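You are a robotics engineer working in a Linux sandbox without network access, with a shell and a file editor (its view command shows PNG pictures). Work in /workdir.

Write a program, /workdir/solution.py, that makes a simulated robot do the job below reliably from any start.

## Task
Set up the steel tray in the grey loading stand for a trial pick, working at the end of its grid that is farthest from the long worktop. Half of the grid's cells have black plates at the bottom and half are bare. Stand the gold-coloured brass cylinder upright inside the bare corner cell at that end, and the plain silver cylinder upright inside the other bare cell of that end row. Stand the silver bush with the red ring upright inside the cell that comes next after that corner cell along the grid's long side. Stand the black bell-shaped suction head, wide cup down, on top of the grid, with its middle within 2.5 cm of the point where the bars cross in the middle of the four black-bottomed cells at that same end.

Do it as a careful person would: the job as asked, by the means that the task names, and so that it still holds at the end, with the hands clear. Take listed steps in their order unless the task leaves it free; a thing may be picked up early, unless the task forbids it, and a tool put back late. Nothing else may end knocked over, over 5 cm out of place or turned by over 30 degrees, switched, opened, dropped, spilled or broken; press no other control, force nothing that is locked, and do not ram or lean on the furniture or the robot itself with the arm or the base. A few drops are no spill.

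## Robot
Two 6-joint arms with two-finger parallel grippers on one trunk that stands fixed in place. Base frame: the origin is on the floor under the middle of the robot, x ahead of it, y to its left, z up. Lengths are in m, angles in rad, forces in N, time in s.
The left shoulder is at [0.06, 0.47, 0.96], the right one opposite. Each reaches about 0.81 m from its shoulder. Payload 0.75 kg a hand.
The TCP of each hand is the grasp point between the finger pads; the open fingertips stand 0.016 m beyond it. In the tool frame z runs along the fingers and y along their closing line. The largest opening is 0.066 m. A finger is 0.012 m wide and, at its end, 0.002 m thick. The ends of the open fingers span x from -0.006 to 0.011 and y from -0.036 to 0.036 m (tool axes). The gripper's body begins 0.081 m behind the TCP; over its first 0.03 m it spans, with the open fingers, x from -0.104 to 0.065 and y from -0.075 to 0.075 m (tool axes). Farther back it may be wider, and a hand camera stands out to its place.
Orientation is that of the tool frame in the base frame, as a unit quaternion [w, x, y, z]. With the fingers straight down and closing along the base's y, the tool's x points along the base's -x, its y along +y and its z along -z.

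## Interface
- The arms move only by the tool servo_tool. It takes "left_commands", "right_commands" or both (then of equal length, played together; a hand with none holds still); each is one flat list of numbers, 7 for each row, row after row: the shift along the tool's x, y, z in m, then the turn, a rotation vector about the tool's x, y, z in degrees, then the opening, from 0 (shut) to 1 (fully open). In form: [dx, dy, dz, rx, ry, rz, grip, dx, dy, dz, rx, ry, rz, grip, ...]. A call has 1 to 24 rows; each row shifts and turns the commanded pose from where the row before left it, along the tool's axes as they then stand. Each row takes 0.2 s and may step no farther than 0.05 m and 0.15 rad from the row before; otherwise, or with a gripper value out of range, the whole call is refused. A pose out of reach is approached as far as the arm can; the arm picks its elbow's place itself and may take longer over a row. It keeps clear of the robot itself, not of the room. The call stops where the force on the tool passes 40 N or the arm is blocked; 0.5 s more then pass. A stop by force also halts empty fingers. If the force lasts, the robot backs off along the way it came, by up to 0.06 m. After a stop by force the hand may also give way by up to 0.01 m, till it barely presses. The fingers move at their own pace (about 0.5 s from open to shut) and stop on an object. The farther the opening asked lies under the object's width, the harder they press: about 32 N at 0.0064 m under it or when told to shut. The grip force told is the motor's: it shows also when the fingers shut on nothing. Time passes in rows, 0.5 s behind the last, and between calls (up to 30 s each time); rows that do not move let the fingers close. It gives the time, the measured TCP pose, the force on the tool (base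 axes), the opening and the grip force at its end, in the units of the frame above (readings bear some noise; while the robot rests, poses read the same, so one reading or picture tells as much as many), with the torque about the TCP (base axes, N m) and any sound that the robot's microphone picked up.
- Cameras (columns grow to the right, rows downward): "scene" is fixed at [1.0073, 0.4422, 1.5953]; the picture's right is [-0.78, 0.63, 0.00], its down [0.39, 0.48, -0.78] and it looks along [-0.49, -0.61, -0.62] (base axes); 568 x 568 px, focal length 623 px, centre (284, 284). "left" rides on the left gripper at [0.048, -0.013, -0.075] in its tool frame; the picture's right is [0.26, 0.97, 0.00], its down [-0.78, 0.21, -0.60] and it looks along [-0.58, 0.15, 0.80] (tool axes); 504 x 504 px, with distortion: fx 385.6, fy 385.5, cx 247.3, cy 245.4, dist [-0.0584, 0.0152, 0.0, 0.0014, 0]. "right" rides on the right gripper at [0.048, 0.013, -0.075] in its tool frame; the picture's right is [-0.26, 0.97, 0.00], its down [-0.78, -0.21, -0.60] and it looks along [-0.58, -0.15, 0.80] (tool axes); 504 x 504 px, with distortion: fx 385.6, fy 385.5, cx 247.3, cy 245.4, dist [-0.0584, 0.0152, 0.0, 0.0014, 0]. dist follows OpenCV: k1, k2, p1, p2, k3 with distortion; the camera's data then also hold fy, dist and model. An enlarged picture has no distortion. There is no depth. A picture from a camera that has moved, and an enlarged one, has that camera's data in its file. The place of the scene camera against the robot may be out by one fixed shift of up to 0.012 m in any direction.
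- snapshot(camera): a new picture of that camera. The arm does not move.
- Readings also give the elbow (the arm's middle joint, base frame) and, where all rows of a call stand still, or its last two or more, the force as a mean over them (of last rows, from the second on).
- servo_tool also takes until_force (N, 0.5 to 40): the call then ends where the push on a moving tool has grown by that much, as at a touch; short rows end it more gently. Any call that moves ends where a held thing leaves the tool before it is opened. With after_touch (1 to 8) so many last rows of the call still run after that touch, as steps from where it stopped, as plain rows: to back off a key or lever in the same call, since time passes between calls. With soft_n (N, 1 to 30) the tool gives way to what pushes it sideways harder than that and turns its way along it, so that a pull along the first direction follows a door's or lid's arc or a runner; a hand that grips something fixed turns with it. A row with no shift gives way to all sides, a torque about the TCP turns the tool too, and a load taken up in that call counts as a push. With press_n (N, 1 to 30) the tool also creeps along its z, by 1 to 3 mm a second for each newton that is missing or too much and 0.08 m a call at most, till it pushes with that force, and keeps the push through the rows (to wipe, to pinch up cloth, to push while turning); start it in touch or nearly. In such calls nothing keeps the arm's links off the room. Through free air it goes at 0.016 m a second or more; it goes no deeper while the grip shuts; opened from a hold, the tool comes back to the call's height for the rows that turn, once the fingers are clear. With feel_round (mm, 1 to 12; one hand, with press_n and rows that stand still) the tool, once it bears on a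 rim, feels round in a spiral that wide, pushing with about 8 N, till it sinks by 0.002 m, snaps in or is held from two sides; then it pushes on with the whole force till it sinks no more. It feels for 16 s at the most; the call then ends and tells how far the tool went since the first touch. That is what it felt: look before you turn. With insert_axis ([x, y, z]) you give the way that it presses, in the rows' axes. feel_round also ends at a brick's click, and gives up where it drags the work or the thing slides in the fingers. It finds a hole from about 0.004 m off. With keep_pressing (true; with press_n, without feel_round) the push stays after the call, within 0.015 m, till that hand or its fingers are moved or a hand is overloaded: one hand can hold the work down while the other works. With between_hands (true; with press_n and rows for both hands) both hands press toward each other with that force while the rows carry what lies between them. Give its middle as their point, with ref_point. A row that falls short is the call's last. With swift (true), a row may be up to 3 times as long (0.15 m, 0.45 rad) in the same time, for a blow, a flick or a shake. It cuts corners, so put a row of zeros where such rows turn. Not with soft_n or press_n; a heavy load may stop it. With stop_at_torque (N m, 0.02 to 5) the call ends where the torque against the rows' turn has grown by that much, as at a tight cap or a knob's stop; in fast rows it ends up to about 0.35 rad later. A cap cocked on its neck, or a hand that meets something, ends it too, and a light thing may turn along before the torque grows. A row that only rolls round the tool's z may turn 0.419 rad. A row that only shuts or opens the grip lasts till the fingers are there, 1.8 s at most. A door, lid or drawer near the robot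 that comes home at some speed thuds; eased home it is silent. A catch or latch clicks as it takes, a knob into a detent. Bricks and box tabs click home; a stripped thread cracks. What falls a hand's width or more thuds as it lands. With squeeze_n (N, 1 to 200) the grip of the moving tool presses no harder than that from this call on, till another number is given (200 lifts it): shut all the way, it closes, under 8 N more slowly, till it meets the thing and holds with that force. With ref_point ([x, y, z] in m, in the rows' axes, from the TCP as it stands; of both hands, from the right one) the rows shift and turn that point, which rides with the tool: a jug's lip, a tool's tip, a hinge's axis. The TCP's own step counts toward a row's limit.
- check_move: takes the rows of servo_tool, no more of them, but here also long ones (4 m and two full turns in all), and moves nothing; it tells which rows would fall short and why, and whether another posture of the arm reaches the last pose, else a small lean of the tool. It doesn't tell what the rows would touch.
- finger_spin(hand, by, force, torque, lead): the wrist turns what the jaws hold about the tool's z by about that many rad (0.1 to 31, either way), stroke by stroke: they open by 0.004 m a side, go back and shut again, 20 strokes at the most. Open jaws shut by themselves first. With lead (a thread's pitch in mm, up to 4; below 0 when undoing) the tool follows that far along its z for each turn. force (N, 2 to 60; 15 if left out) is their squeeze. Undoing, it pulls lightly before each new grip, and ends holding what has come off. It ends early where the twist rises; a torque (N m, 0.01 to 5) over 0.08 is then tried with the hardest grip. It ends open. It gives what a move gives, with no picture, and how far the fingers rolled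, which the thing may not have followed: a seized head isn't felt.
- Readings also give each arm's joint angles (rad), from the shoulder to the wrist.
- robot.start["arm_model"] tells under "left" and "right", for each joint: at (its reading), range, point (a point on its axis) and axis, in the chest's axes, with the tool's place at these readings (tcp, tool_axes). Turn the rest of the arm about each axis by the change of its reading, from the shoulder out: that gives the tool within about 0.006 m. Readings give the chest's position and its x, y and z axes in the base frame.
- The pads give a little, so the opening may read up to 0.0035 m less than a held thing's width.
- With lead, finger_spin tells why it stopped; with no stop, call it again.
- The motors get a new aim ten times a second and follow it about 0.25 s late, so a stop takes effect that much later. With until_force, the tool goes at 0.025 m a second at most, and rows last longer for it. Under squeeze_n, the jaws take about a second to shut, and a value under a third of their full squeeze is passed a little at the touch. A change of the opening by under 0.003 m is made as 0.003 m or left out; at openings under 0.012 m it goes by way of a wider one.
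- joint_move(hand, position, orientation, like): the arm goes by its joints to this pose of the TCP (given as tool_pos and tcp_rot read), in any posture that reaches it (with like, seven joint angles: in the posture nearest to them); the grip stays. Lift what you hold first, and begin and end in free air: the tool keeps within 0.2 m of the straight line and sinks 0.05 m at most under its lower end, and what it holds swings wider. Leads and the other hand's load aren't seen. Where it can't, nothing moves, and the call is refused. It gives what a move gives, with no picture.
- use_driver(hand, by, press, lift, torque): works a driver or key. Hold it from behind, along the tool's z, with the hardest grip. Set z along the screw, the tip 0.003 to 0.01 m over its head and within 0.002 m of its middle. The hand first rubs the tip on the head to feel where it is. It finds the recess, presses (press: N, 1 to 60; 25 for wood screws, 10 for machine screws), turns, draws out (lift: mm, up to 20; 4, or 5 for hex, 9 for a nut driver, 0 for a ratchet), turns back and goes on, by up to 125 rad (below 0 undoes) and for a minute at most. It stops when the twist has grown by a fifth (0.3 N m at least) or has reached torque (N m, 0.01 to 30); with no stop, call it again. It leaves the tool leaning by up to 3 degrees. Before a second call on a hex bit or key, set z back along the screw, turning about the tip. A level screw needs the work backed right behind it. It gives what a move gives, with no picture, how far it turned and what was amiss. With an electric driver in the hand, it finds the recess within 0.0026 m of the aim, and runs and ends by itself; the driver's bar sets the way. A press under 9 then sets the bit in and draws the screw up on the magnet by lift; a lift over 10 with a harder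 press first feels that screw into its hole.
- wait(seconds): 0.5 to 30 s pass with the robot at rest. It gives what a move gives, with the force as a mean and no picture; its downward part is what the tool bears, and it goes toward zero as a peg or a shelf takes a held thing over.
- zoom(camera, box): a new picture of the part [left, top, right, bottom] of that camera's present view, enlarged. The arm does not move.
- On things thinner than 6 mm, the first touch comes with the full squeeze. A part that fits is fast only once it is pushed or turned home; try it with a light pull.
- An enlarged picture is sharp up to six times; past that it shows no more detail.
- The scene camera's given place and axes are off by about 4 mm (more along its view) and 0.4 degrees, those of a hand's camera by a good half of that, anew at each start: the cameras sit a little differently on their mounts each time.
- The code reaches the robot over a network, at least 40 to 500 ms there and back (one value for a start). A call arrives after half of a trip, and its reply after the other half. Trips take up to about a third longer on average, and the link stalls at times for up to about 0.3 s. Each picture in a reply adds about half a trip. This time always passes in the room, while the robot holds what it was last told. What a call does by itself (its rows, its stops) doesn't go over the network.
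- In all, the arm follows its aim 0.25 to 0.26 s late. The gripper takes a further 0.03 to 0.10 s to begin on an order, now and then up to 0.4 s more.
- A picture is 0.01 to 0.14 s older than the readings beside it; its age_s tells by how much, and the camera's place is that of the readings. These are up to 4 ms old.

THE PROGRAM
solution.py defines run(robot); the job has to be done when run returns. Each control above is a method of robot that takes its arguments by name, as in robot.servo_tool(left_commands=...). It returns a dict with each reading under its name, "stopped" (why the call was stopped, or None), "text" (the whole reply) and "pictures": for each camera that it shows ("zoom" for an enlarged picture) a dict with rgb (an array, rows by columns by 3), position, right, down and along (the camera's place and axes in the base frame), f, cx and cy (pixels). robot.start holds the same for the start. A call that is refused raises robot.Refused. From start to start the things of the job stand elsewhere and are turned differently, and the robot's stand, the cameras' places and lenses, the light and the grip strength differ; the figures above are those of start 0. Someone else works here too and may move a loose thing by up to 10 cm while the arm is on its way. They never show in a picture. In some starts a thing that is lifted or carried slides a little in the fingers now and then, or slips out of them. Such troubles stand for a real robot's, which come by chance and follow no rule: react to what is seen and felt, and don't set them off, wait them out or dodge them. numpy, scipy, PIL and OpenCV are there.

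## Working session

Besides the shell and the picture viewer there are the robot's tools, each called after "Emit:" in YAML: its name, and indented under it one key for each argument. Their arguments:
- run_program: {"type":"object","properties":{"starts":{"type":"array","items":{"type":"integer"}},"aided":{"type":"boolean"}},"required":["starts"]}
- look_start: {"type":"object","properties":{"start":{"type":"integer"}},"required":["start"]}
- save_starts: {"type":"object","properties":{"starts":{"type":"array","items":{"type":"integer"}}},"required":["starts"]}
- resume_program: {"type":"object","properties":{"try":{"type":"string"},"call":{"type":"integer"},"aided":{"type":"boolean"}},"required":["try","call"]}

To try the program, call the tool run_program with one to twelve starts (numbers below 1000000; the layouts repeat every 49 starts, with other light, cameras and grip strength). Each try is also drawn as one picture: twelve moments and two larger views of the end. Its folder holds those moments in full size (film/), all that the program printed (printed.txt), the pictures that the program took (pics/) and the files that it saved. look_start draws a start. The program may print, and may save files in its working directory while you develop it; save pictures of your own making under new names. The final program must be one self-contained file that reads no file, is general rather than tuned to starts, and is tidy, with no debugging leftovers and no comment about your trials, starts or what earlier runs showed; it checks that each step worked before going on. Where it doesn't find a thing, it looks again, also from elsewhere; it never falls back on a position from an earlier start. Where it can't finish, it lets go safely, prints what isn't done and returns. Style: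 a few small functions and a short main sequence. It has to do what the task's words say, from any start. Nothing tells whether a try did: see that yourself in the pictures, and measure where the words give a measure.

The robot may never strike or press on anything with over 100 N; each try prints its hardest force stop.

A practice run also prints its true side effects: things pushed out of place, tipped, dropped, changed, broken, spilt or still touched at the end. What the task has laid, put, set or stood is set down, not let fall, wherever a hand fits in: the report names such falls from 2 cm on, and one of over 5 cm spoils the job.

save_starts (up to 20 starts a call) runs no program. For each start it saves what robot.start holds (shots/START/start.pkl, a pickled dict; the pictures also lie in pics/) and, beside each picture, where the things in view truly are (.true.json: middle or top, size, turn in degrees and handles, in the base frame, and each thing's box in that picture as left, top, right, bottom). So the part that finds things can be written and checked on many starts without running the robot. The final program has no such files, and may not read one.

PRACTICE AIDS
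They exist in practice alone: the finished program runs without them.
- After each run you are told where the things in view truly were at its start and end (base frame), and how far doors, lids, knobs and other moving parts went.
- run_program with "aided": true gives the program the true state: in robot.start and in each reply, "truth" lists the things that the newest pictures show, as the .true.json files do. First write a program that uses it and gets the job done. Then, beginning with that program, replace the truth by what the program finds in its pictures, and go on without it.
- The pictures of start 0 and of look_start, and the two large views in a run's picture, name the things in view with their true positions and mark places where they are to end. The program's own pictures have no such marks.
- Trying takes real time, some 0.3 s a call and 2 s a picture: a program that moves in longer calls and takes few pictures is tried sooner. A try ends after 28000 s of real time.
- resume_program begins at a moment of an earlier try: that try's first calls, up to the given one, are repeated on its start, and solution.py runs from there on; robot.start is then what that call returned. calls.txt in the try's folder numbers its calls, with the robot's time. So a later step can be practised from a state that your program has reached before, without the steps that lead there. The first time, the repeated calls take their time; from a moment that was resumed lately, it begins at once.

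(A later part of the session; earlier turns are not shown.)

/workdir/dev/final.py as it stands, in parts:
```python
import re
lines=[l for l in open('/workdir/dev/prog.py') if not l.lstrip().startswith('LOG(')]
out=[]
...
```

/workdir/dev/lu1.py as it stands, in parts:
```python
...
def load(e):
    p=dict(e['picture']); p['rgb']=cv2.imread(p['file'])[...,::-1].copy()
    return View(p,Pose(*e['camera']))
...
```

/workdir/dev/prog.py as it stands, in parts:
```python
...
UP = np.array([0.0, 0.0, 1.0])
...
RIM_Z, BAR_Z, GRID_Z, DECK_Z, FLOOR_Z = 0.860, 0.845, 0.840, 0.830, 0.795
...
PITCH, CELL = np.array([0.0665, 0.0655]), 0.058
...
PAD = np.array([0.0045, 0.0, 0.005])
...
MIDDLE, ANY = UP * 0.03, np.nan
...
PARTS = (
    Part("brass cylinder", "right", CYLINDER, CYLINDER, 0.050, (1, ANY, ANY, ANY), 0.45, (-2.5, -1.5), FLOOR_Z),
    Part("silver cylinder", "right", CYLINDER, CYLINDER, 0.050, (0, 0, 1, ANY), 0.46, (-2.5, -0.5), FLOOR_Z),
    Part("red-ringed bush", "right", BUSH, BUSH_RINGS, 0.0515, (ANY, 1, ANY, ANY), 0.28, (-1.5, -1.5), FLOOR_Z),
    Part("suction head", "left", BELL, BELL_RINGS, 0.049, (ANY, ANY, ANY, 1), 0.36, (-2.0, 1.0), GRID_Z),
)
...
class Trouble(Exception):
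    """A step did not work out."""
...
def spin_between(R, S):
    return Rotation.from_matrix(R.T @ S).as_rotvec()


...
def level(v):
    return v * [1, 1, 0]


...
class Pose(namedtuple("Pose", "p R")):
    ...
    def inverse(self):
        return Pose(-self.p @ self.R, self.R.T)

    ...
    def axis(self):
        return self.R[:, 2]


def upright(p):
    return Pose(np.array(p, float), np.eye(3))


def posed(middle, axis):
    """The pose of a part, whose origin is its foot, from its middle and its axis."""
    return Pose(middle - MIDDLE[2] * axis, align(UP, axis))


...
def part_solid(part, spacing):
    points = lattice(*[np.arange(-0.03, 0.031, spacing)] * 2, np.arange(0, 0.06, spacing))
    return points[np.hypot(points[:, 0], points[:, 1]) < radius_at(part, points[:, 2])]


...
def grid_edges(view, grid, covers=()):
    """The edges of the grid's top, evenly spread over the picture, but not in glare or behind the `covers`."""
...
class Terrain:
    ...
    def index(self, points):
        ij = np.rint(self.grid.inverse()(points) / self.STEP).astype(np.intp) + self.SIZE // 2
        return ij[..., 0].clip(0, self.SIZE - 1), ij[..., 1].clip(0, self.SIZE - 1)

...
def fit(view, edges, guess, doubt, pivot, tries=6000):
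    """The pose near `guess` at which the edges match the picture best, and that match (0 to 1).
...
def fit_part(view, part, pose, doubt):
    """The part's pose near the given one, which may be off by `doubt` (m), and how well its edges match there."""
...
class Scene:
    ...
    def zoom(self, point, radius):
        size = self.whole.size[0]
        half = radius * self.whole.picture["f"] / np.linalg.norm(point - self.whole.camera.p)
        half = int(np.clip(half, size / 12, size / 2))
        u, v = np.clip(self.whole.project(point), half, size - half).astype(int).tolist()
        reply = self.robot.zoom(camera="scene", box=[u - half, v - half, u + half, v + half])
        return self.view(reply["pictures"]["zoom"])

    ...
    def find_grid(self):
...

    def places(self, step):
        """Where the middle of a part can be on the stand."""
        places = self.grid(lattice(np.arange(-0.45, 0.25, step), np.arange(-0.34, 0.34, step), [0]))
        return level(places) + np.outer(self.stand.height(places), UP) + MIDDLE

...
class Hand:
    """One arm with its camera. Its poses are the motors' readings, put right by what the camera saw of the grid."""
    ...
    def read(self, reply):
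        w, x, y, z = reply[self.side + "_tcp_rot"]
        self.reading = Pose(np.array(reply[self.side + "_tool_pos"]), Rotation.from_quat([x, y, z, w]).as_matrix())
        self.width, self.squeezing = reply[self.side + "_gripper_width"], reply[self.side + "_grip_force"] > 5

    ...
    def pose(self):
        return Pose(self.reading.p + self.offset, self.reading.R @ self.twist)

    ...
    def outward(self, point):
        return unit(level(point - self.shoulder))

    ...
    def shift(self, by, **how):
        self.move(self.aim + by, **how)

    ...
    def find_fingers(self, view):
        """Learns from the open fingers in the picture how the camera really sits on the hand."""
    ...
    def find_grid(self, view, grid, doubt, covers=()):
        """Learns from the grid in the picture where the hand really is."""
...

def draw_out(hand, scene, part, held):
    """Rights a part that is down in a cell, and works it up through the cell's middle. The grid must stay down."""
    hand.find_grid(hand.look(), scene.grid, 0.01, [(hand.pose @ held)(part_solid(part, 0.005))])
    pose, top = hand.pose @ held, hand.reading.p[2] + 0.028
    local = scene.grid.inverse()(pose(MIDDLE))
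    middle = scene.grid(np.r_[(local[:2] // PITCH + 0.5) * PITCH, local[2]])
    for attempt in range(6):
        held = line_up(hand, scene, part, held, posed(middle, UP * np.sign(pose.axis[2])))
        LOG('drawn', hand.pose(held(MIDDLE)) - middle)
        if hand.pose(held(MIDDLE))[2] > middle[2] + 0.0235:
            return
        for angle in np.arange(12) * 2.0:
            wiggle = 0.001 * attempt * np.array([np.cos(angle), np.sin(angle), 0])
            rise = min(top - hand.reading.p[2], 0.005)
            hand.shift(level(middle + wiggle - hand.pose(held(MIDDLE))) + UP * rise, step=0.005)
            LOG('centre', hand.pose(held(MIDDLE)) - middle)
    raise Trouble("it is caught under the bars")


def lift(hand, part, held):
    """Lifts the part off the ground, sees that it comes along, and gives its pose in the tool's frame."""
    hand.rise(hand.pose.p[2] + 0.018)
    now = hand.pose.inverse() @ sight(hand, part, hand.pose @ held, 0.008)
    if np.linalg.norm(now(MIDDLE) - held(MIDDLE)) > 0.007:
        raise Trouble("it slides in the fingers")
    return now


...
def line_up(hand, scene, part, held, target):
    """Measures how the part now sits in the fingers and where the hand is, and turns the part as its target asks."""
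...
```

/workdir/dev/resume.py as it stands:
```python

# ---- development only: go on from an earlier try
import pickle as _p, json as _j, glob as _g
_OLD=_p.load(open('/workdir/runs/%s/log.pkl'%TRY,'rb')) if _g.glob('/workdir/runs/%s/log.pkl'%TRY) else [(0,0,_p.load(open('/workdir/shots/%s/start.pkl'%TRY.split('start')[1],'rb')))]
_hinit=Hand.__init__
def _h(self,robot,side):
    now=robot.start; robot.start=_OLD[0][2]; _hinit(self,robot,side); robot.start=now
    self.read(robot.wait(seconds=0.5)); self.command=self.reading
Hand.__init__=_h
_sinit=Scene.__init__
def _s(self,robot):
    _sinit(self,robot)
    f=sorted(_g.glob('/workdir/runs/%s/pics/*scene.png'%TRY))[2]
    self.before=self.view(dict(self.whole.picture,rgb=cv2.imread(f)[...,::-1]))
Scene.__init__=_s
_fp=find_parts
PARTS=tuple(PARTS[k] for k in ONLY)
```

View /workdir/view/a.png

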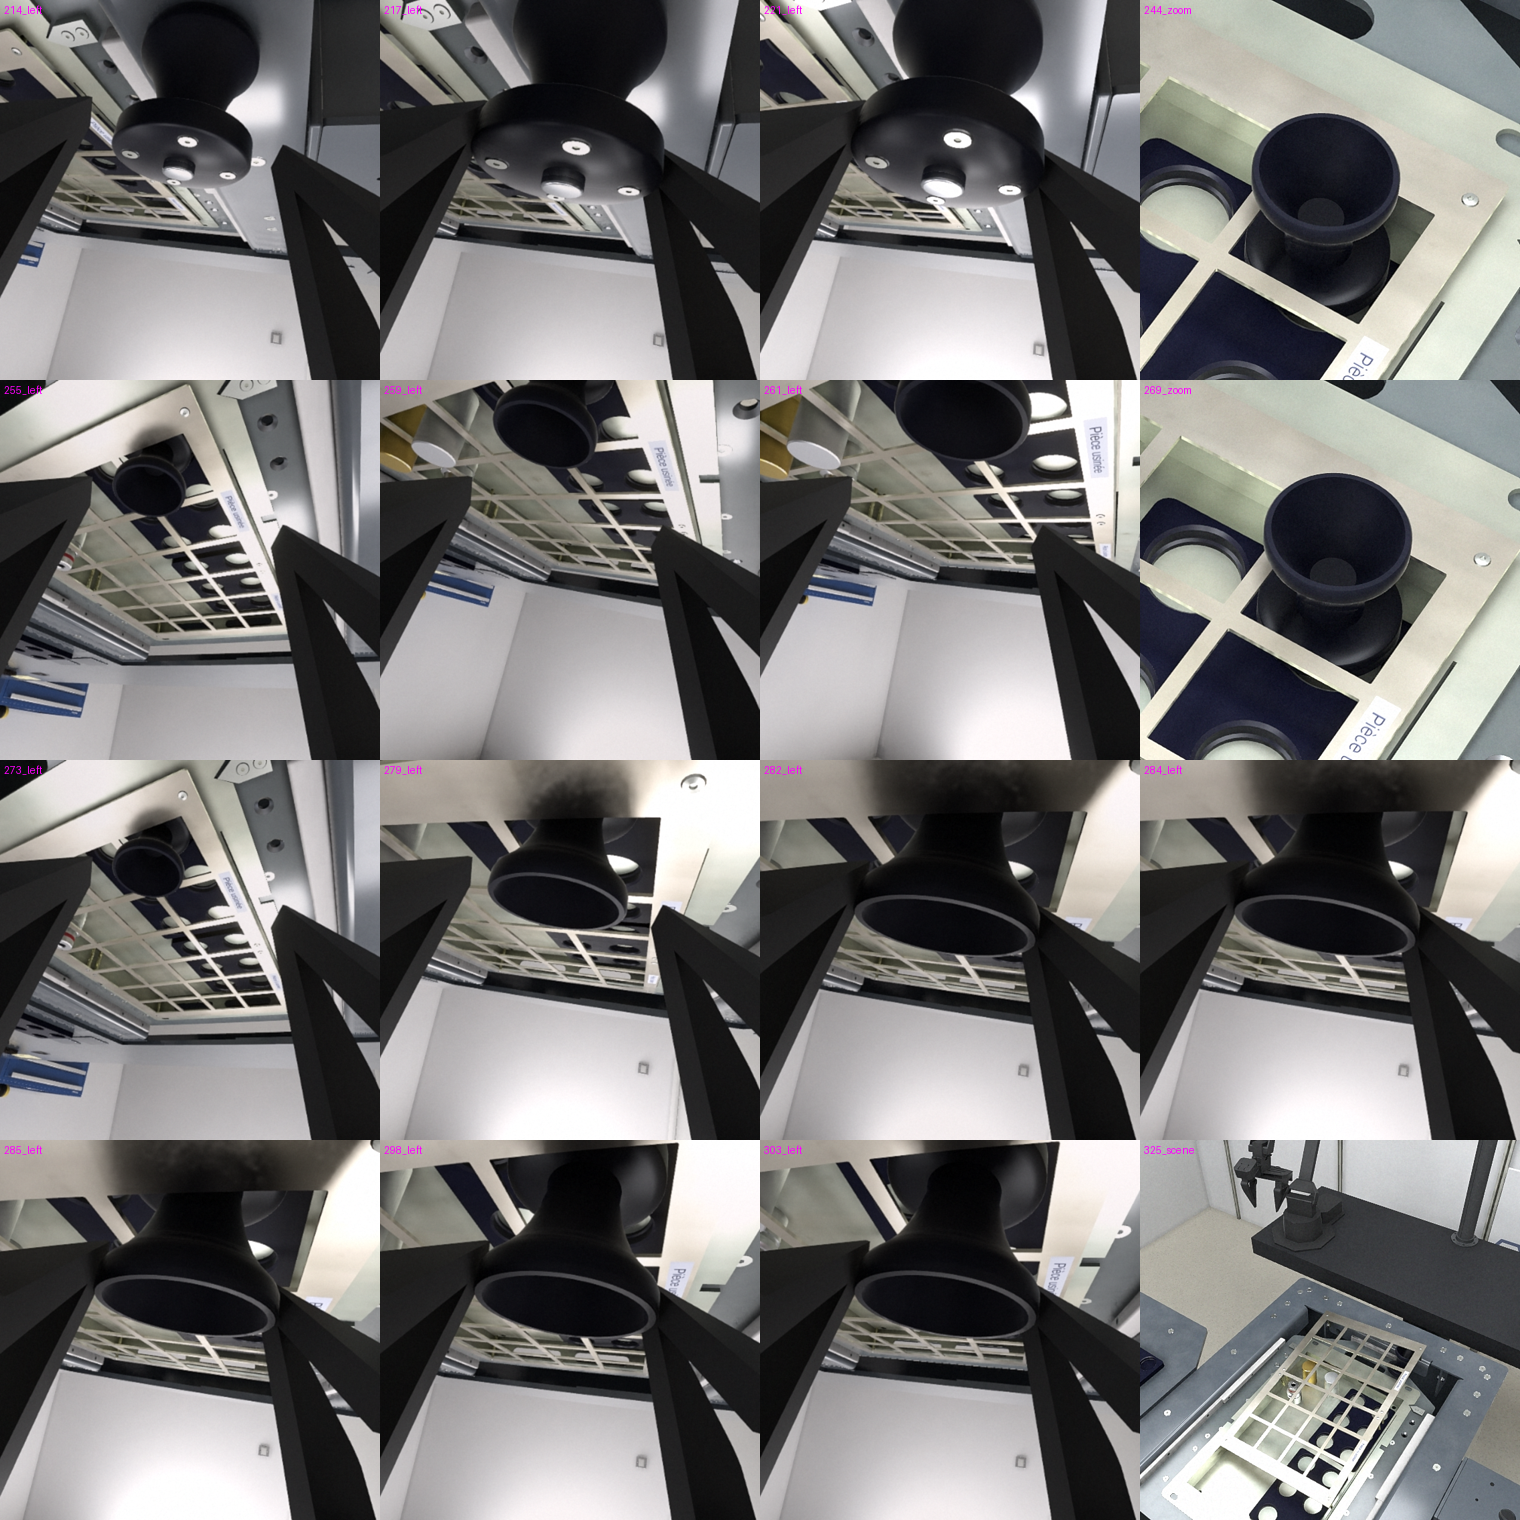

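```bash
cd /workdir && cat dev/build.sh dev/buildr.sh; ls dev; cat dev/logpre.py 2>/dev/null | head -80; grep -n "LOG(" dev/prog.py
```

```text
cd /workdir
if [ -n "$1" ]; then (cat dev/prog.py; echo "WHICH='$1'; SEED=${2:-0}; LEGS=${3:-[0,0,0,1,1,2]}"; cat dev/inject.py dev/wrap.py) > solution.py
else cat dev/prog.py dev/wrap.py > solution.py; fi
cd /workdir; (cat dev/prog.py; echo "TRY='$1'; ONLY=$2"; cat dev/resume.py dev/wrap.py) > solution.py
aided1.py
build.sh
buildr.sh
c1.py
c2.py
c3.py
c4.py
c5.py
common.py
d1.py
d2.py
d3.py
d4.py
d5.py
d6.py
d7.py
d8.py
d9.py
drop.py
dump_lu.py
ev.sh
final.py
final_1.py
final_v6.py
final_v7.py
final_v8.py
inject.py
lg.sh
lip0.py
lip1.py
lip2.py
lu1.py
lu2.py
lying.py
mont.py
p1.py
p2.py
p3.py
p4.py
prog.py
prog_v1.py
prog_v2.py
prog_v3.py
prog_v4.py
prog_v5.py
prog_v6.py
prog_v7.py
prog_v8.py
prog_v9.py
r1.py
replay.py
resume.py
s1.py
s2.py
st1.py
st2.py
summ.py
t1.py
t10.py
t11.py
t2.py
t3.py
t4.py
t5.py
t6.py
t7.py
t8.py
t9.py
vis.py
wrap.py
x1.py
x2.py
404:    LOG('recognise', part.name, pose(MIDDLE), pose.axis.round(2), match, colour_match(view, part, pose)[0])
457:    LOG('lip', foot, top, match, pose.axis.round(2))
523:            LOG('scene grid', grid.p, match)
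556:                LOG('change', near, merit.max())
667:            LOG('SHORT', [line for line in reply["text"].split("\n") if "out of reach" in line])
705:            LOG('touch', self.pose.p, self.pose.p[2] - self.aim[2])
720:            LOG('RESYNC')
731:        LOG('fingers', (self.pose.inverse() @ seen).p, match)
744:        LOG('first', match, len(edges[0]))
752:        LOG('grid', true.p - self.pose.p, np.degrees(spin_between(self.pose.R, true.R)).round(1), max(f[1] for f in fits), len(edges[0]))
836:    LOG('sight', part.name, pose(MIDDLE) - guess(MIDDLE), np.degrees(np.cross(guess.axis, pose.axis)).round(1), match)
906:            LOG('plan', plan.cost, plan.grip.height, np.degrees(plan.angle), 'pick', plan.pick_axes[:, 2].round(2), plan.pick_axes[:, 0].round(2), 'to', plan.target.p, plan.target.axis.round(2), plan.place_axes[:, 2].round(2))
950:    LOG('miss', pose(hold) - hand.pose(PAD))
955:    LOG('held', held(hold) - PAD, hand.width)
969:        LOG('drawn', hand.pose(held(MIDDLE)) - middle)
976:            LOG('centre', hand.pose(held(MIDDLE)) - middle)
1013:        LOG('carry', hand.pose.p - stop.p - UP * height, stop.p + UP * height, hand.pose.p[2] - hand.aim[2])
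1020:    LOG('inhand', (hand.pose.inverse() @ pose)(MIDDLE) - held(MIDDLE), np.degrees(np.cross(pose.axis, (hand.pose @ held).axis)).round(1), match)
1026:    LOG('lean', np.degrees(np.cross(axis, target.axis)).round(1))
1043:            LOG('down', hand.pose(held(MIDDLE)) - target(MIDDLE), height, hand.pose.p[2] - hand.aim[2])
1066:            LOG('TROUBLE (held?)', str(trouble), hand.width)
1124:            LOG('TROUBLE', str(trouble))
```

```bash
cd /workdir && cat dev/resume.py dev/wrap.py dev/inject.py dev/ev.sh; cat dev/replay.py | head -70; sh dev/buildr.sh 045_start185 "[3]"
```

```text
# ---- development only: go on from an earlier try
import pickle as _p, json as _j, glob as _g
_OLD=_p.load(open('/workdir/runs/%s/log.pkl'%TRY,'rb')) if _g.glob('/workdir/runs/%s/log.pkl'%TRY) else [(0,0,_p.load(open('/workdir/shots/%s/start.pkl'%TRY.split('start')[1],'rb')))]
_hinit=Hand.__init__
def _h(self,robot,side):
    now=robot.start; robot.start=_OLD[0][2]; _hinit(self,robot,side); robot.start=now
    self.read(robot.wait(seconds=0.5)); self.command=self.reading
Hand.__init__=_h
_sinit=Scene.__init__
def _s(self,robot):
    _sinit(self,robot)
    f=sorted(_g.glob('/workdir/runs/%s/pics/*scene.png'%TRY))[2]
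    self.before=self.view(dict(self.whole.picture,rgb=cv2.imread(f)[...,::-1]))
Scene.__init__=_s
_fp=find_parts
PARTS=tuple(PARTS[k] for k in ONLY)


# ---- development wrapper (not part of the final program)
import pickle as _pk, time as _time, traceback as _tb
_LOG=[]; _TXT=[]; _T={}; _NOW=[0.0]
def _fmt(a):
    if isinstance(a,np.ndarray): return str((a*1000).round(1) if np.abs(a).max()<0.09 else a.round(3))
    if isinstance(a,(float,np.floating)): return '%.4g'%a
    return str(a)
def LOG(*a):
    _TXT.append('%6.1f #%d '%(_NOW[0],len(_LOG))+' '.join(_fmt(x) for x in a))
class _Proxy:
    def __init__(s,r):
        s._r=r; s.Refused=r.Refused; s.start=s._note('start',{},r.start)
    def _note(s,n,k,rep):
        _NOW[0]=rep.get('time',_NOW[0])
        for t in rep.get('truth',[]) or []:
            o=_T.get(t['name'])
            if o and 'centre' in t and t['name'] in ('steel cell grid','brass blank','aluminium blank','red-ringed short bush','suction head') and np.abs(np.subtract(o['centre'],t['centre'])).max()>0.0015: LOG('   truth',t['name'][:9],t['centre'],t.get('tilt'))
            _T[t['name']]=t
        if rep.get('stopped'): LOG('STOP',rep['stopped'])
        _LOG.append((n,k,{a:({c:{x:y for x,y in p.items() if x!='rgb'} for c,p in b.items()} if a=='pictures' else b) for a,b in rep.items()},dict(_T)))
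        return {a:b for a,b in rep.items() if a!='truth'}
    def __getattr__(s,n):
        f=getattr(s._r,n)
        return lambda **k: s._note(n,k,f(**k))
_run=run
def run(robot):
    try: _run(_Proxy(robot))
    except Exception: _TXT.append(_tb.format_exc()); raise
    finally:
        _pk.dump(_LOG,open('log.pkl','wb')); open('log.txt','w').write('\n'.join(_TXT)+'\n')

# ---- development only: drop each part once on its way
_DROPPED=set(); _ARM={}; _RNG=[]
_carry=carry
def carry(hand, scene, part, held, plan):
    if not _RNG: _RNG.append(np.random.default_rng(int(abs(hand.robot.start['left_tool_pos'][0])*1e5)+SEED))
    if part.name not in _DROPPED and part.name[1] in WHICH:
        _DROPPED.add(part.name); _ARM.update(n=int(_RNG[0].choice(LEGS)),t=Terrain(scene.grid,{}))
    try: _carry(hand, scene, part, held, plan)
    finally: _ARM.clear()
_servo=Hand.servo
def servo(self, rows, **how):
    if _ARM and _ARM['t'].height(self.aim[None])[0]<RIM_Z-0.005:
        _ARM['n']-=1
        if _ARM['n']<0:
            k=int(_RNG[0].integers(0,len(rows)))
            rows=[r[:6]+[min(1,(self.width+0.004)/0.066) if i>=k else 0] for i,r in enumerate(rows)]
            _ARM.clear(); _servo(self,rows); self.opening=FULL_OPENING
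            raise Trouble('injected drop')
    return _servo(self,rows,**how)
Hand.servo=servo
grep "TROUBLE\|STOP\|plan\|truth" /workdir/runs/$1/log.txt | grep -v "held?" | awk '/truth/{k=$4; l[k]=$0; p=1; next} {if(p){for(k in l) print l[k]; delete l; p=0}; print} END{for(k in l) print l[k]}' | sed 's/; the commanded.*//; s/  */ /g' | cut -c1-150 | awk '{s=$0; sub(/^ *[0-9.]+ #[0-9]+ /,"",s); if(s!=last) print; last=s}'
# feeds a logged try back to the present program: replay.py RUN LASTCALL [FIRSTPRINTED]
import sys,glob,pickle,numpy as np,cv2,prog
d='/workdir/runs/'+sys.argv[1]; L=pickle.load(open(d+'/log.pkl','rb')); last=int(sys.argv[2]); first=int(sys.argv[3]) if len(sys.argv)>3 else last
files=sorted(glob.glob(d+'/pics/*.png'))
for n,k,r,T in L:
    for c in sorted(r.get('pictures',{})):
        f=files.pop(0); assert f.endswith(c+'.png'),(f,c); r['pictures'][c]['file']=f
class End(BaseException): pass
class Rob:
    Refused=KeyError; i=0
    def get(s):
        r=L[s.i][2]; r.setdefault('text','')
        for p in r.get('pictures',{}).values(): p['rgb']=cv2.imread(p['file'])[...,::-1].copy()
        return r
    def __init__(s): s.start=s.get()
    def __getattr__(s,n):
        def f(**k):
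            s.i+=1
            if s.i>last: raise End
            if L[s.i][0]!=n: print('diverged',s.i,n,L[s.i][0]); raise End
            return s.get()
        return f
R=Rob()
def LOG(*a):
    if R.i>=first: print('#%d'%(R.i+1),*[((x*1000).round(1) if np.abs(x).max()<.09 else x.round(3)) if isinstance(x,np.ndarray) else x for x in a])
prog.LOG=LOG
try: prog.run(R)
except End: pass
```

Emit:
resume_program:
  try: "045_start185"
  call: 205
  aided: true

```text
start 185: the program crashed; ended at 283 s after 0 calls; force stops 0; side effects: suction head tipped; suction head was dropped, not set down; suction head was let fall 8 cm into its place; picture: runs/046_start185/film.png
truly, at the start (base frame, m): red-ringed short bush middle [0.608, -0.242, 0.889], turned -169.0 degrees; second outer open grid cell top [0.599, -0.098, 0.795], turned 90.0 degrees; aluminium blank middle [0.67, -0.3, 0.89], turned -66.0 degrees; first inner open grid cell top [0.532, -0.033, 0.795], turned 90.0 degrees; brass blank middle [0.325, -0.171, 0.89], turned -75.0 degrees; first outer open grid cell top [0.532, -0.098, 0.795], turned 90.0 degrees; suction head middle [0.495, 0.263, 0.89], turned 28.0 degrees; steel cell grid middle [0.698, -0.002, 0.817], turned 90.0 degrees; vent button middle [0.495, 0.263, 0.922], slid to -0.0 (shut 0.0, open 0.003); black nest plate middle [0.599, 0.063, 0.8], turned 90.0 degrees
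truly, at the end (base frame, m): red-ringed short bush middle [0.601, -0.096, 0.824], turned -159.0 degrees; second outer open grid cell top [0.599, -0.098, 0.795], turned 90.0 degrees; aluminium blank middle [0.535, -0.031, 0.825], turned -36.0 degrees; first inner open grid cell top [0.532, -0.033, 0.795], turned 90.0 degrees; brass blank middle [0.535, -0.097, 0.825], turned -86.0 degrees; first outer open grid cell top [0.532, -0.098, 0.795], turned 90.0 degrees; suction head middle [0.524, 0.088, 0.835], turned -101.0 degrees; steel cell grid middle [0.697, -0.002, 0.817], turned 90.0 degrees
truly, parts that move: vent button slides from 0 (shut) to 3 (open) mm: -0 at the start, -0 to -0 on the way, -0 at the end; sliding carrier plate slides from 0 (shut) to 240 (open) mm: 0 at the start, 0 to 0 on the way, 0 at the end
Traceback (most recent call last):
  File "solution.py", line 1146, in <module>
    _OLD=_p.load(open('/workdir/runs/%s/log.pkl'%TRY,'rb')) if _g.glob('/workdir/runs/%s/log.pkl'%TRY) else [(0,0,_p.load(open('/workdir/shots/%s/start.pkl'%TRY.split('start')[1],'rb')))]
                                                                                                                          ~~~~^^^^^^^^^^^^^^^^^^^^^^^^^^^^^^^^^^^^^^^^^^^^^^^^^^^^^^^^^^
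FileNotFoundError: [Errno 2] No such file or directory: '/workdir/shots/185/start.pkl'
```

Emit:
save_starts:
  starts: [185]

```text
shots/185: start.pkl, pics/000_scene.true.json, pics/000_right.true.json, pics/000_left.true.json
```

Emit:
resume_program:
  try: "045_start185"
  call: 205
  aided: true

```text
start 185: the program ran to its end; ended at 564 s after 123 calls; force stops 0; side effects: none; picture: runs/048_start185/film.png
truly, at the start (base frame, m): red-ringed short bush middle [0.608, -0.242, 0.889], turned -169.0 degrees; second outer open grid cell top [0.599, -0.098, 0.795], turned 90.0 degrees; aluminium blank middle [0.67, -0.3, 0.89], turned -66.0 degrees; first inner open grid cell top [0.532, -0.033, 0.795], turned 90.0 degrees; brass blank middle [0.325, -0.171, 0.89], turned -75.0 degrees; first outer open grid cell top [0.532, -0.098, 0.795], turned 90.0 degrees; suction head middle [0.495, 0.263, 0.89], turned 28.0 degrees; steel cell grid middle [0.698, -0.002, 0.817], turned 90.0 degrees; vent button middle [0.495, 0.263, 0.922], slid to -0.0 (shut 0.0, open 0.003); black nest plate middle [0.599, 0.063, 0.8], turned 90.0 degrees
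truly, at the end (base frame, m): red-ringed short bush middle [0.601, -0.096, 0.824], turned -159.0 degrees; second outer open grid cell top [0.599, -0.098, 0.795], turned 90.0 degrees; aluminium blank middle [0.535, -0.031, 0.825], turned -36.0 degrees; first inner open grid cell top [0.532, -0.033, 0.795], turned 90.0 degrees; brass blank middle [0.535, -0.097, 0.825], turned -86.0 degrees; first outer open grid cell top [0.532, -0.098, 0.795], turned 90.0 degrees; suction head middle [0.572, 0.062, 0.87], turned 25.0 degrees; steel cell grid middle [0.699, -0.002, 0.817], turned 90.0 degrees
truly, parts that move: vent button slides from 0 (shut) to 3 (open) mm: -0 at the start, -0 to -0 on the way, -0 at the end; sliding carrier plate slides from 0 (shut) to 240 (open) mm: 0 at the start, 0 to 0 on the way, 0 at the end
```

```bash
cd /workdir && cut -c1-170 runs/048_start185/log.txt | head -130
```

```text
 286.6 #7 scene grid [ 0.69  -0.004  0.838] 0.6074
 286.6 #10 recognise suction head [0.43  0.196 0.89 ] [0.01 0.09 1.  ] 0.1252 1
 286.6 #11 recognise suction head [0.274 0.281 0.89 ] [0.01 0.   1.  ] 0.1211 1
 286.6 #12 recognise suction head [ 0.28  -0.166  0.89 ] [0.01 0.   1.  ] 0.09612 1
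 286.6 #13 recognise suction head [0.277 0.081 0.89 ] [0.01 0.   1.  ] 0.08459 1
 286.6 #13 change [0.508 0.264 0.89 ] 0.99
 286.6 #14 recognise suction head [0.508 0.254 0.901] [ 0.01 -0.99  0.15] 0.2012 0
 286.6 #14 recognise suction head [0.505 0.229 0.91 ] [ 0.66 -0.75  0.09] 0.06174 1
 286.6 #14 recognise suction head [0.508 0.239 0.905] [-0.88 -0.46 -0.14] 0.06936 1
 286.6 #14 recognise suction head [0.506 0.23  0.91 ] [-0.38  0.14  0.91] 0.06056 1
 286.6 #14 recognise suction head [0.498 0.246 0.92 ] [ 0.01 -0.99  0.15] 0.2125 0
 286.6 #14 recognise suction head [0.483 0.247 0.922] [ 0.72 -0.69 -0.04] 0.07273 0
 286.6 #14 recognise suction head [0.528 0.238 0.89 ] [-0.9  -0.42 -0.1 ] 0.0702 0
 286.6 #14 recognise suction head [0.505 0.227 0.914] [-0.41  0.03  0.91] 0.07007 1
 286.6 #14 change [0.494 0.079 0.825] 0.9296
 286.6 #15 recognise suction head [0.5   0.077 0.817] [ 0.01 -0.01  1.  ] 0.6115 1
 286.6 #15 recognise suction head [0.505 0.08  0.834] [-0.24 -0.11 -0.96] 0.4705 1
 286.6 #15 recognise suction head [0.497 0.077 0.832] [0.56 0.27 0.79] 0.3909 1
 286.6 #15 recognise suction head [0.502 0.078 0.82 ] [0.89 0.42 0.17] 0.434 1
 286.6 #15 recognise suction head [0.498 0.076 0.815] [ 0.01 -0.    1.  ] 0.6162 1
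 286.6 #15 recognise suction head [0.517 0.085 0.847] [-0.17 -0.08 -0.98] 0.4719 1
 286.6 #15 recognise suction head [0.5   0.077 0.835] [0.58 0.27 0.77] 0.4255 1
 286.6 #15 recognise suction head [0.502 0.078 0.82 ] [0.89 0.42 0.17] 0.4228 1
 286.6 #15 change [0.458 0.254 0.89 ] 0.8865
 286.6 #16 recognise suction head [0.448 0.228 0.912] [ 0.22 -0.98 -0.03] 0.1576 1
 286.6 #16 recognise suction head [0.44  0.226 0.918] [0.68 0.17 0.71] 0.1795 1
 286.6 #16 recognise suction head [0.449 0.227 0.911] [ 0.21 -0.74  0.64] 0.06733 1
 286.6 #16 recognise suction head [0.445 0.222 0.918] [-0.72 -0.17 -0.67] 0.1154 1
 286.6 #16 recognise suction head [0.448 0.228 0.912] [ 0.22 -0.97 -0.03] 0.1683 1
 286.6 #16 recognise suction head [0.438 0.225 0.918] [0.64 0.16 0.75] 0.2237 1
 286.6 #16 recognise suction head [0.446 0.238 0.911] [ 0.1  -0.81  0.58] 0.1127 0
 286.6 #16 recognise suction head [0.442 0.226 0.922] [-0.63 -0.14 -0.76] 0.1681 1
 286.6 #16 change [ 0.521 -0.105  0.825] 0.8615
 286.6 #17 recognise suction head [ 0.52  -0.105  0.824] [-0.37 -0.49 -0.79] 0.1505 0
 286.6 #17 recognise suction head [ 0.523 -0.129  0.836] [0.44 0.86 0.26] 0.1744 0.2414
 286.6 #17 recognise suction head [ 0.517 -0.119  0.835] [ 0.25 -0.63  0.74] 0.1327 0.3353
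 286.6 #17 recognise suction head [ 0.518 -0.108  0.82 ] [ 0.85  0.01 -0.53] 0.2962 0
 286.6 #17 recognise suction head [ 0.526 -0.107  0.829] [-0.4  -0.43 -0.81] 0.1896 0
 286.6 #17 recognise suction head [ 0.522 -0.129  0.835] [0.46 0.84 0.28] 0.1641 0.1108
 286.6 #17 recognise suction head [ 0.516 -0.119  0.835] [ 0.31 -0.66  0.68] 0.1253 0
 286.6 #17 recognise suction head [ 0.515 -0.109  0.817] [ 0.83  0.01 -0.56] 0.3552 0
 286.6 #17 change [ 0.326 -0.172  0.89 ] 0.8612
 286.6 #18 recognise suction head [ 0.353 -0.184  0.875] [ 0.85  0.13 -0.52] 0.1121 0.1529
 286.6 #18 recognise suction head [ 0.297 -0.165  0.907] [-0.04  0.23  0.97] 0.1034 1
 286.6 #18 recognise suction head [ 0.3   -0.161  0.911] [ 0.96 -0.13 -0.24] 0.1328 0
 286.6 #18 recognise suction head [ 0.327 -0.17   0.888] [-0.72 -0.01  0.69] 0.2626 0
 286.6 #18 recognise suction head [ 0.351 -0.202  0.892] [ 0.76  0.01 -0.65] 0.272 0
 286.6 #18 recognise suction head [ 0.304 -0.182  0.913] [-0.04  0.17  0.98] 0.1063 1
 286.6 #18 recognise suction head [ 0.306 -0.158  0.916] [ 0.97 -0.11 -0.23] 0.137 0
 286.6 #18 recognise suction head [ 0.327 -0.17   0.889] [-0.7   0.    0.71] 0.1815 0
 286.6 #18 change [ 0.555 -0.085  0.87 ] 0.8447
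 286.6 #19 recognise suction head [ 0.592 -0.095  0.85 ] [-0.36 -0.45 -0.81] 0.1859 0
 286.6 #19 recognise suction head [ 0.553 -0.098  0.886] [0.38 0.89 0.25] 0.1449 0
 286.6 #19 recognise suction head [ 0.55  -0.083  0.872] [-0.49 -0.41 -0.77] 0.1741 0
 286.6 #19 recognise suction head [ 0.551 -0.101  0.881] [ 0.36 -0.53  0.77] 0.1481 0.05364
 286.6 #19 recognise suction head [ 0.587 -0.088  0.848] [-0.46 -0.37 -0.8 ] 0.1257 0
 286.6 #19 recognise suction head [ 0.549 -0.091  0.872] [0.28 0.83 0.48] 0.1809 0
 286.6 #19 recognise suction head [ 0.551 -0.081  0.875] [-0.47 -0.43 -0.77] 0.1919 0
 286.6 #19 recognise suction head [ 0.557 -0.097  0.887] [ 0.39 -0.55  0.74] 0.1493 0
 286.6 #19 change [ 0.677 -0.274  0.89 ] 0.8215
 286.6 #20 recognise suction head [ 0.674 -0.281  0.9  ] [-0.51  0.77 -0.39] 0.1915 0
 286.6 #20 recognise suction head [ 0.673 -0.242  0.875] [-0.01  0.84 -0.54] 0.2959 0
 286.6 #20 recognise suction head [ 0.698 -0.272  0.873] [-0.01  0.79 -0.61] 0.2698 0
 286.6 #20 recognise suction head [ 0.701 -0.265  0.869] [ 0.01 -0.82  0.57] 0.3282 0
 286.6 #20 recognise suction head [ 0.662 -0.285  0.908] [-0.51  0.76 -0.39] 0.1949 0
 286.6 #20 recognise suction head [ 0.679 -0.242  0.875] [-0.01  0.84 -0.54] 0.2994 0
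 286.6 #20 recognise suction head [ 0.698 -0.272  0.874] [-0.01  0.79 -0.61] 0.2716 0
 286.6 #20 recognise suction head [ 0.701 -0.264  0.872] [ 0.02 -0.82  0.57] 0.3247 0
 286.6 #20 change [ 0.611 -0.24   0.89 ] 0.8142
 286.6 #21 recognise suction head [ 0.643 -0.251  0.872] [ 0.01  0.84 -0.54] 0.2293 0
 286.6 #21 recognise suction head [ 0.603 -0.233  0.894] [ 0.01 -0.84  0.54] 0.2896 0
 286.6 #21 recognise suction head [ 0.642 -0.246  0.874] [ 0.01 -0.84  0.54] 0.2834 0
 286.6 #21 recognise suction head [ 0.603 -0.231  0.893] [-0.01  0.84 -0.54] 0.3067 0
 286.6 #21 recognise suction head [ 0.64  -0.244  0.872] [-0.01  0.84 -0.54] 0.3056 0
 286.6 #21 recognise suction head [ 0.606 -0.23   0.9  ] [ 0.01 -0.84  0.54] 0.2965 0
 286.6 #21 recognise suction head [ 0.646 -0.243  0.879] [ 0.01 -0.84  0.54] 0.2926 0
 286.6 #21 recognise suction head [ 0.604 -0.219  0.888] [-0.01  0.85 -0.53] 0.347 0
 401.4 #24 fingers [-1.  -0.8  0.2] 0.5441
 401.4 #24 first 0.6237 674
 401.4 #24 grid [-8.3 -9.6 -3.4] [-1.5 -0.9  0.8] 0.625 674
 407.8 #28 first 0.5879 658
 407.8 #28 grid [ 1.1 -1.7 -1.8] [-0.   0.1  0.3] 0.5859 658
 407.8 #28 recognise suction head [0.515 0.082 0.868] [-0.52  0.42  0.74] 0.4821 1
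 407.8 #28 recognise suction head [0.517 0.082 0.834] [ 0.07 -0.05 -1.  ] 0.651 1
 407.8 #28 recognise suction head [0.529 0.074 0.851] [ 0.58 -0.38 -0.72] 0.3699 1
 407.8 #28 recognise suction head [0.535 0.068 0.86 ] [ 0.09 -0.06 -0.99] 0.36 1
 407.8 #28 recognise suction head [0.514 0.082 0.869] [-0.51  0.44  0.74] 0.4697 1
 407.8 #28 recognise suction head [0.517 0.082 0.833] [ 0.08 -0.05 -1.  ] 0.6444 1
 407.8 #28 recognise suction head [0.534 0.07  0.845] [ 0.61 -0.4  -0.68] 0.274 1
 407.8 #28 recognise suction head [0.52  0.08  0.832] [ 0.12 -0.06 -0.99] 0.6549 1
 407.8 #28 plan 3.843 0.008 222 pick [ 0.72 -0.25 -0.65] [-0.62  0.18 -0.76] to [0.33  0.068 0.888] [-0.87 -0.5   0.  ] [-0.64 -0.37 -0.67]
 425.9 #31 sight suction head [-0.9  8.5 -1.5] [4.3 6.  0.1] 0.5439
 428.2 #33 sight suction head [-2.4 -2.5 -1.1] [0.2 0.4 0. ] 0.5042
 432.3 #36 miss [-1.5  0.5 -0.8]
 433.8 #38 sight suction head [ 0.8 -0.4 -0.8] [-0.2  0.2  0. ] 0.5095
 433.8 #38 held [ 1.8 -0.1  0.8] 0.0545
 433.8 #40 first 0.566 404
 433.8 #40 grid [-3.7  0.1  6.6] [2.1 0.3 0.7] 0.5648 404
 433.8 #41 inhand [ 0.3 -0.2 -0.1] [ 0.   0.1 -0. ] 0.4803
 433.8 #41 first 0.5949 397
 433.8 #41 grid [-0.  -0.1  0. ] [-0.1  0.  -0. ] 0.5956 397
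 433.8 #41 lean [ 0.2 -0.4  0. ]
 433.8 #41 drawn [-9.3 -7.9 -0. ]
 441.7 #41    truth suction h [0.527, 0.091, 0.835] 179
 441.7 #42 centre [-7.9 -6.  -0. ]
 442.9 #42    truth suction h [0.537, 0.103, 0.836] 179
 442.9 #43 centre [2.7 5.9 1.3]
 443.9 #43    truth suction h [0.537, 0.099, 0.841] 179
 443.9 #44 centre [1.9 2.5 5.7]
 444.9 #44    truth suction h [0.535, 0.097, 0.842] 179
 444.9 #45 centre [-0.2 -0.   6.8]
 445.9 #46 centre [-1.3  0.5  6.2]
 446.9 #46    truth suction h [0.535, 0.097, 0.845] 178
 446.9 #47 centre [-0.3 -0.4  9.6]
 447.9 #48 centre [-1.3  0.7  9.5]
 448.9 #48    truth suction h [0.535, 0.097, 0.848] 177
 448.9 #49 centre [-0.5 -0.3 12.6]
 449.9 #49    truth suction h [0.535, 0.097, 0.852] 177
 449.9 #50 centre [-0.3 -0.9 17.2]
 450.9 #50    truth suction h [0.535, 0.097, 0.857] 177
 450.9 #51 centre [-0.5 -0.9 21.8]
 451.9 #52 centre [-1.1 -0.8 22.4]
 452.9 #52    truth suction h [0.535, 0.097, 0.865] 177
 452.9 #53 centre [-0.  -0.4 29.8]
 452.9 #54 inhand [-0.6  0.5  1.1] [ 0.1  0.2 -0. ] 0.5179
 452.9 #54 first 0.5302 331
 452.9 #54 grid [ 1.2  0.1 -0.8] [0.3 0.1 0. ] 0.5273 331
 452.9 #54 lean [-1.2 -2.8  0. ]
 456.4 #54    truth suction h [0.54, 0.097, 0.875] 179
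 456.4 #55 drawn [ 7.7 -1.  38.5]
```

```bash
cd /workdir && cat > dev/g1.py <<'EOF'
import sys,json,pickle,numpy as np,cv2,prog
from prog import *
def LOG(*a): print('    ',*[((x*1000).round(1) if np.abs(x).max()<.09 else x.round(3)) if isinstance(x,np.ndarray) else x for x in a])
prog.LOG=LOG
d='/workdir/runs/045_start185/pics/'
def pic(n):
    j=json.load(open(d+n+'.json')); j['rgb']=cv2.imread(d+n+'.png')[...,::-1].copy(); return j
print(json.load(open(d+'298_left.json')))
class R:
    start=pickle.load(open('/workdir/shots/185/start.pkl','rb'))
    def snapshot(s,camera): return {'pictures':{camera:pic(s.n)}}
r=R(); h=Hand(r,'left'); grid=upright([0.690,-0.004,GRID_Z])
def look(n): r.n=n; v=h.look(); print(n,'reading',h.reading.p.round(4)); return v
v=look('208_left'); h.find_fingers(v); h.find_grid(v,grid,0.01)
v=look('273_left'); h.find_grid(v,grid,0.005)
h.width=0.0545
part=PARTS[3]
v=look('284_left'); pose,m=fit_part(v,part,posed(h.pose(PAD)-UP*0.022,-UP),0.008); held=h.pose.inverse()@pose; print(m,pose(MIDDLE))
h.find_grid(v,grid,0.01,[pose(part_solid(part,0.005))]); print((h.pose@held)(MIDDLE))
v=look('285_left'); h.find_grid(v,grid,0.005,[(h.pose@held)(part_solid(part,0.005))]); print((h.pose@held)(MIDDLE))
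o,t=h.offset,h.twist
for n in ('298_left','303_left'):
  for doubt in (0.005,0.01,0.015):
    h.offset,h.twist=o,t
    v=look(n); print('before',(h.pose@held)(MIDDLE)); ok=h.find_grid(v,grid,doubt,[(h.pose@held)(part_solid(part,0.005))]); print(doubt,ok,(h.pose@held)(MIDDLE))
EOF
cd dev && python g1.py
```

```text
{'position': [0.4442, 0.12, 0.9226], 'right': [0.1868, 0.9708, -0.1506], 'down': [0.3461, 0.0784, 0.9349], 'along': [0.9194, -0.2267, -0.3214], 'f': 385.6, 'cx': 247.3, 'cy': 245.4, 'fy': 385.5, 'dist': [-0.0584, 0.0152, 0.0, 0.0014, 0], 'model': 'radial', 'age_s': 0.045}
208_left reading [0.4884 0.1219 0.9968]
     fingers [-1.1 -0.8  0.5] 0.571527
     first 0.6724583 671
     grid [-8.  -8.  -3.8] [-1.4 -0.9  1.2] 0.6737328 671
273_left reading [0.4601 0.1676 0.9767]
     first 0.5793857 656
     grid [ 1.7 -1.7 -2.1] [-0.2 -0.   0.2] 0.58102536 656
284_left reading [0.5271 0.0962 0.8628]
0.5127415 [0.51951848 0.08702166 0.82818778]
     first 0.48599163 455
     grid [ 6.9  2.3 -1. ] [ 1.2 -1.5  1.2] 0.50126404 455
[0.52710831 0.08896524 0.82715554]
285_left reading [0.5274 0.096  0.8628]
     first 0.54437655 445
     grid [ 0.2  0.1 -0.2] [ 0.5 -0.2  0.1] 0.5380513 445
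[0.52764893 0.08878531 0.8269115 ]
298_left reading [0.5251 0.0995 0.8884]
before [0.52390963 0.093348   0.8525982 ]
     first 0.51080877 366
     grid [-11.6   0.3   2. ] [ 0.1  1.3 -0.5] 0.58255374 366
0.005 True [0.51161485 0.09379721 0.8546437 ]
298_left reading [0.5251 0.0995 0.8884]
before [0.52390963 0.093348   0.8525982 ]
     first 0.54306823 366
     grid [-11.6   0.5   1.9] [ 0.2  1.3 -0.6] 0.56553936 366
0.01 True [0.51163371 0.09385566 0.85451885]
298_left reading [0.5251 0.0995 0.8884]
before [0.52390963 0.093348   0.8525982 ]
     first 0.5746578 366
     grid [-11.5   0.2   2. ] [ 0.   1.3 -0.4] 0.5861635 366
0.015 True [0.51177075 0.09374452 0.85465755]
303_left reading [0.5274 0.0985 0.9062]
before [0.52602764 0.0925265  0.87045479]
     first 0.46187505 338
     grid [-14.2   0.8 -15.1] [-1.2 -1.1  0.2] 0.47842413 338
0.005 True [0.51251636 0.09352745 0.85528529]
303_left reading [0.5274 0.0985 0.9062]
before [0.52602764 0.0925265  0.87045479]
     first 0.45231268 338
     grid [-9.6 20.5 -0.1] [2.6 1.3 2.1] 0.45790336 338
0.01 True [0.51573302 0.11308962 0.87042887]
303_left reading [0.5274 0.0985 0.9062]
before [0.52602764 0.0925265  0.87045479]
     first 0.4232348 338
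     grid [-15.6  15.7  -2.1] [0.  1.  2.8] 0.4382908 338
0.015 True [0.51042036 0.10931511 0.86839203]
```

```bash
cd /workdir && grep -c drawn runs/*/log.txt | grep -v ":0" | tr '\n' ' '; python - <<'EOF'
p='/workdir/dev/prog.py'; s=open(p).read()
a=s.index('def draw_out('); b=s.index('def lift(')
s=s[:a]+'''def thread(hand, held, point):
    """Brings the held part's middle onto the upright through that point, and along it to the point, in small steps."""
    for _ in range(12):
        miss = point - hand.pose(held(MIDDLE))
        if np.linalg.norm(miss) > 0.0025:
            hand.shift(level(miss) + UP * np.clip(miss[2], -0.005, 0.005), step=0.005)
            LOG('centre', hand.pose(held(MIDDLE)) - point)


def draw_out(hand, scene, part, held):
    """Rights a part that is down in a cell and draws it up through the cell's middle, seeing that the grid stays."""
    hand.find_grid(hand.look(), scene.grid, 0.01, [(hand.pose @ held)(part_solid(part, 0.005))])
    pose = hand.pose @ held
    cell = scene.grid(np.r_[(scene.grid.inverse()(pose(MIDDLE))[:2] // PITCH + 0.5) * PITCH, 0])
    for aside in (0, 0.007, -0.007):
        way = cell + aside * hand.outward(cell)
        for height in (0.008, 0.038):
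            held = line_up(hand, scene, part, held, posed(way, UP * np.sign(pose.axis[2])))
            thread(hand, held, way + UP * height)
        if scene.grid_is_down(cell):
            return
        thread(hand, held, way + UP * 0.004)
    raise Trouble("it is caught under the bars")


'''+s[b:]
s=s.replace('''    def places(self, step):
''','''    def grid_is_down(self, point):
        """Tells whether the grid has not been lifted at that point."""
        view = self.zoom(point, 0.16)
        seen, match = fit(view, grid_edges(view, self.grid), self.grid, [0.002, 0.002, 0.012, 0.04, 0.04, 0.005], point)
        LOG('grid down', (seen @ self.grid.inverse())(point) - point, np.degrees(spin_between(self.grid.R, seen.R)).round(1), match)
        return (seen @ self.grid.inverse())(point)[2] < GRID_Z + 0.008

    def places(self, step):
''')
open(p,'w').write(s)
EOF
cat >> dev/resume.py <<'EOF'
import os as _os
if _os.path.exists('/workdir/dev/hook.py'): exec(open('/workdir/dev/hook.py').read())
EOF
cat > dev/hook.py <<'EOF'
# first draw is made 12 mm off on purpose, so that the disc catches
_thread=thread; _N=[0]
def thread(hand, held, point):
    _N[0]+=1
    return _thread(hand, held, point+np.array([-0.013,0,0])*(_N[0]<=3))
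EOF
sh dev/buildr.sh 045_start185 "[3]"
```

```text
runs/020_start25/log.txt:3 runs/024_start5/log.txt:2 runs/037_start146/log.txt:2 runs/038_start146/log.txt:3 runs/048_start185/log.txt:2 
```

Emit:
resume_program:
  try: "045_start185"
  call: 205
  aided: true

```text
start 185: the program ran to its end; ended at 1346 s after 358 calls; force stops 1, the hardest at 40 N; side effects: suction head tipped; picture: runs/049_start185/film.png
truly, at the start (base frame, m): red-ringed short bush middle [0.608, -0.242, 0.889], turned -169.0 degrees; second outer open grid cell top [0.599, -0.098, 0.795], turned 90.0 degrees; aluminium blank middle [0.67, -0.3, 0.89], turned -66.0 degrees; first inner open grid cell top [0.532, -0.033, 0.795], turned 90.0 degrees; brass blank middle [0.325, -0.171, 0.89], turned -75.0 degrees; first outer open grid cell top [0.532, -0.098, 0.795], turned 90.0 degrees; suction head middle [0.495, 0.263, 0.89], turned 28.0 degrees; steel cell grid middle [0.698, -0.002, 0.817], turned 90.0 degrees; vent button middle [0.495, 0.263, 0.922], slid to -0.0 (shut 0.0, open 0.003); black nest plate middle [0.599, 0.063, 0.8], turned 90.0 degrees
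truly, at the end (base frame, m): red-ringed short bush middle [0.604, -0.096, 0.824], turned -160.0 degrees; second outer open grid cell top [0.602, -0.098, 0.795], turned 90.0 degrees; aluminium blank middle [0.538, -0.03, 0.825], turned -37.0 degrees; first inner open grid cell top [0.536, -0.032, 0.795], turned 90.0 degrees; brass blank middle [0.538, -0.096, 0.825], turned -86.0 degrees; first outer open grid cell top [0.535, -0.097, 0.795], turned 90.0 degrees; suction head middle [0.548, 0.105, 0.835], turned -102.0 degrees; steel cell grid middle [0.703, -0.005, 0.817], turned 90.0 degrees
truly, parts that move: vent button slides from 0 (shut) to 3 (open) mm: -0 at the start, -0 to -0 on the way, -0 at the end; sliding carrier plate slides from 0 (shut) to 240 (open) mm: 0 at the start, 0 to 0.4 on the way, 0.4 at the end
Not done: the suction head is not in its place
```

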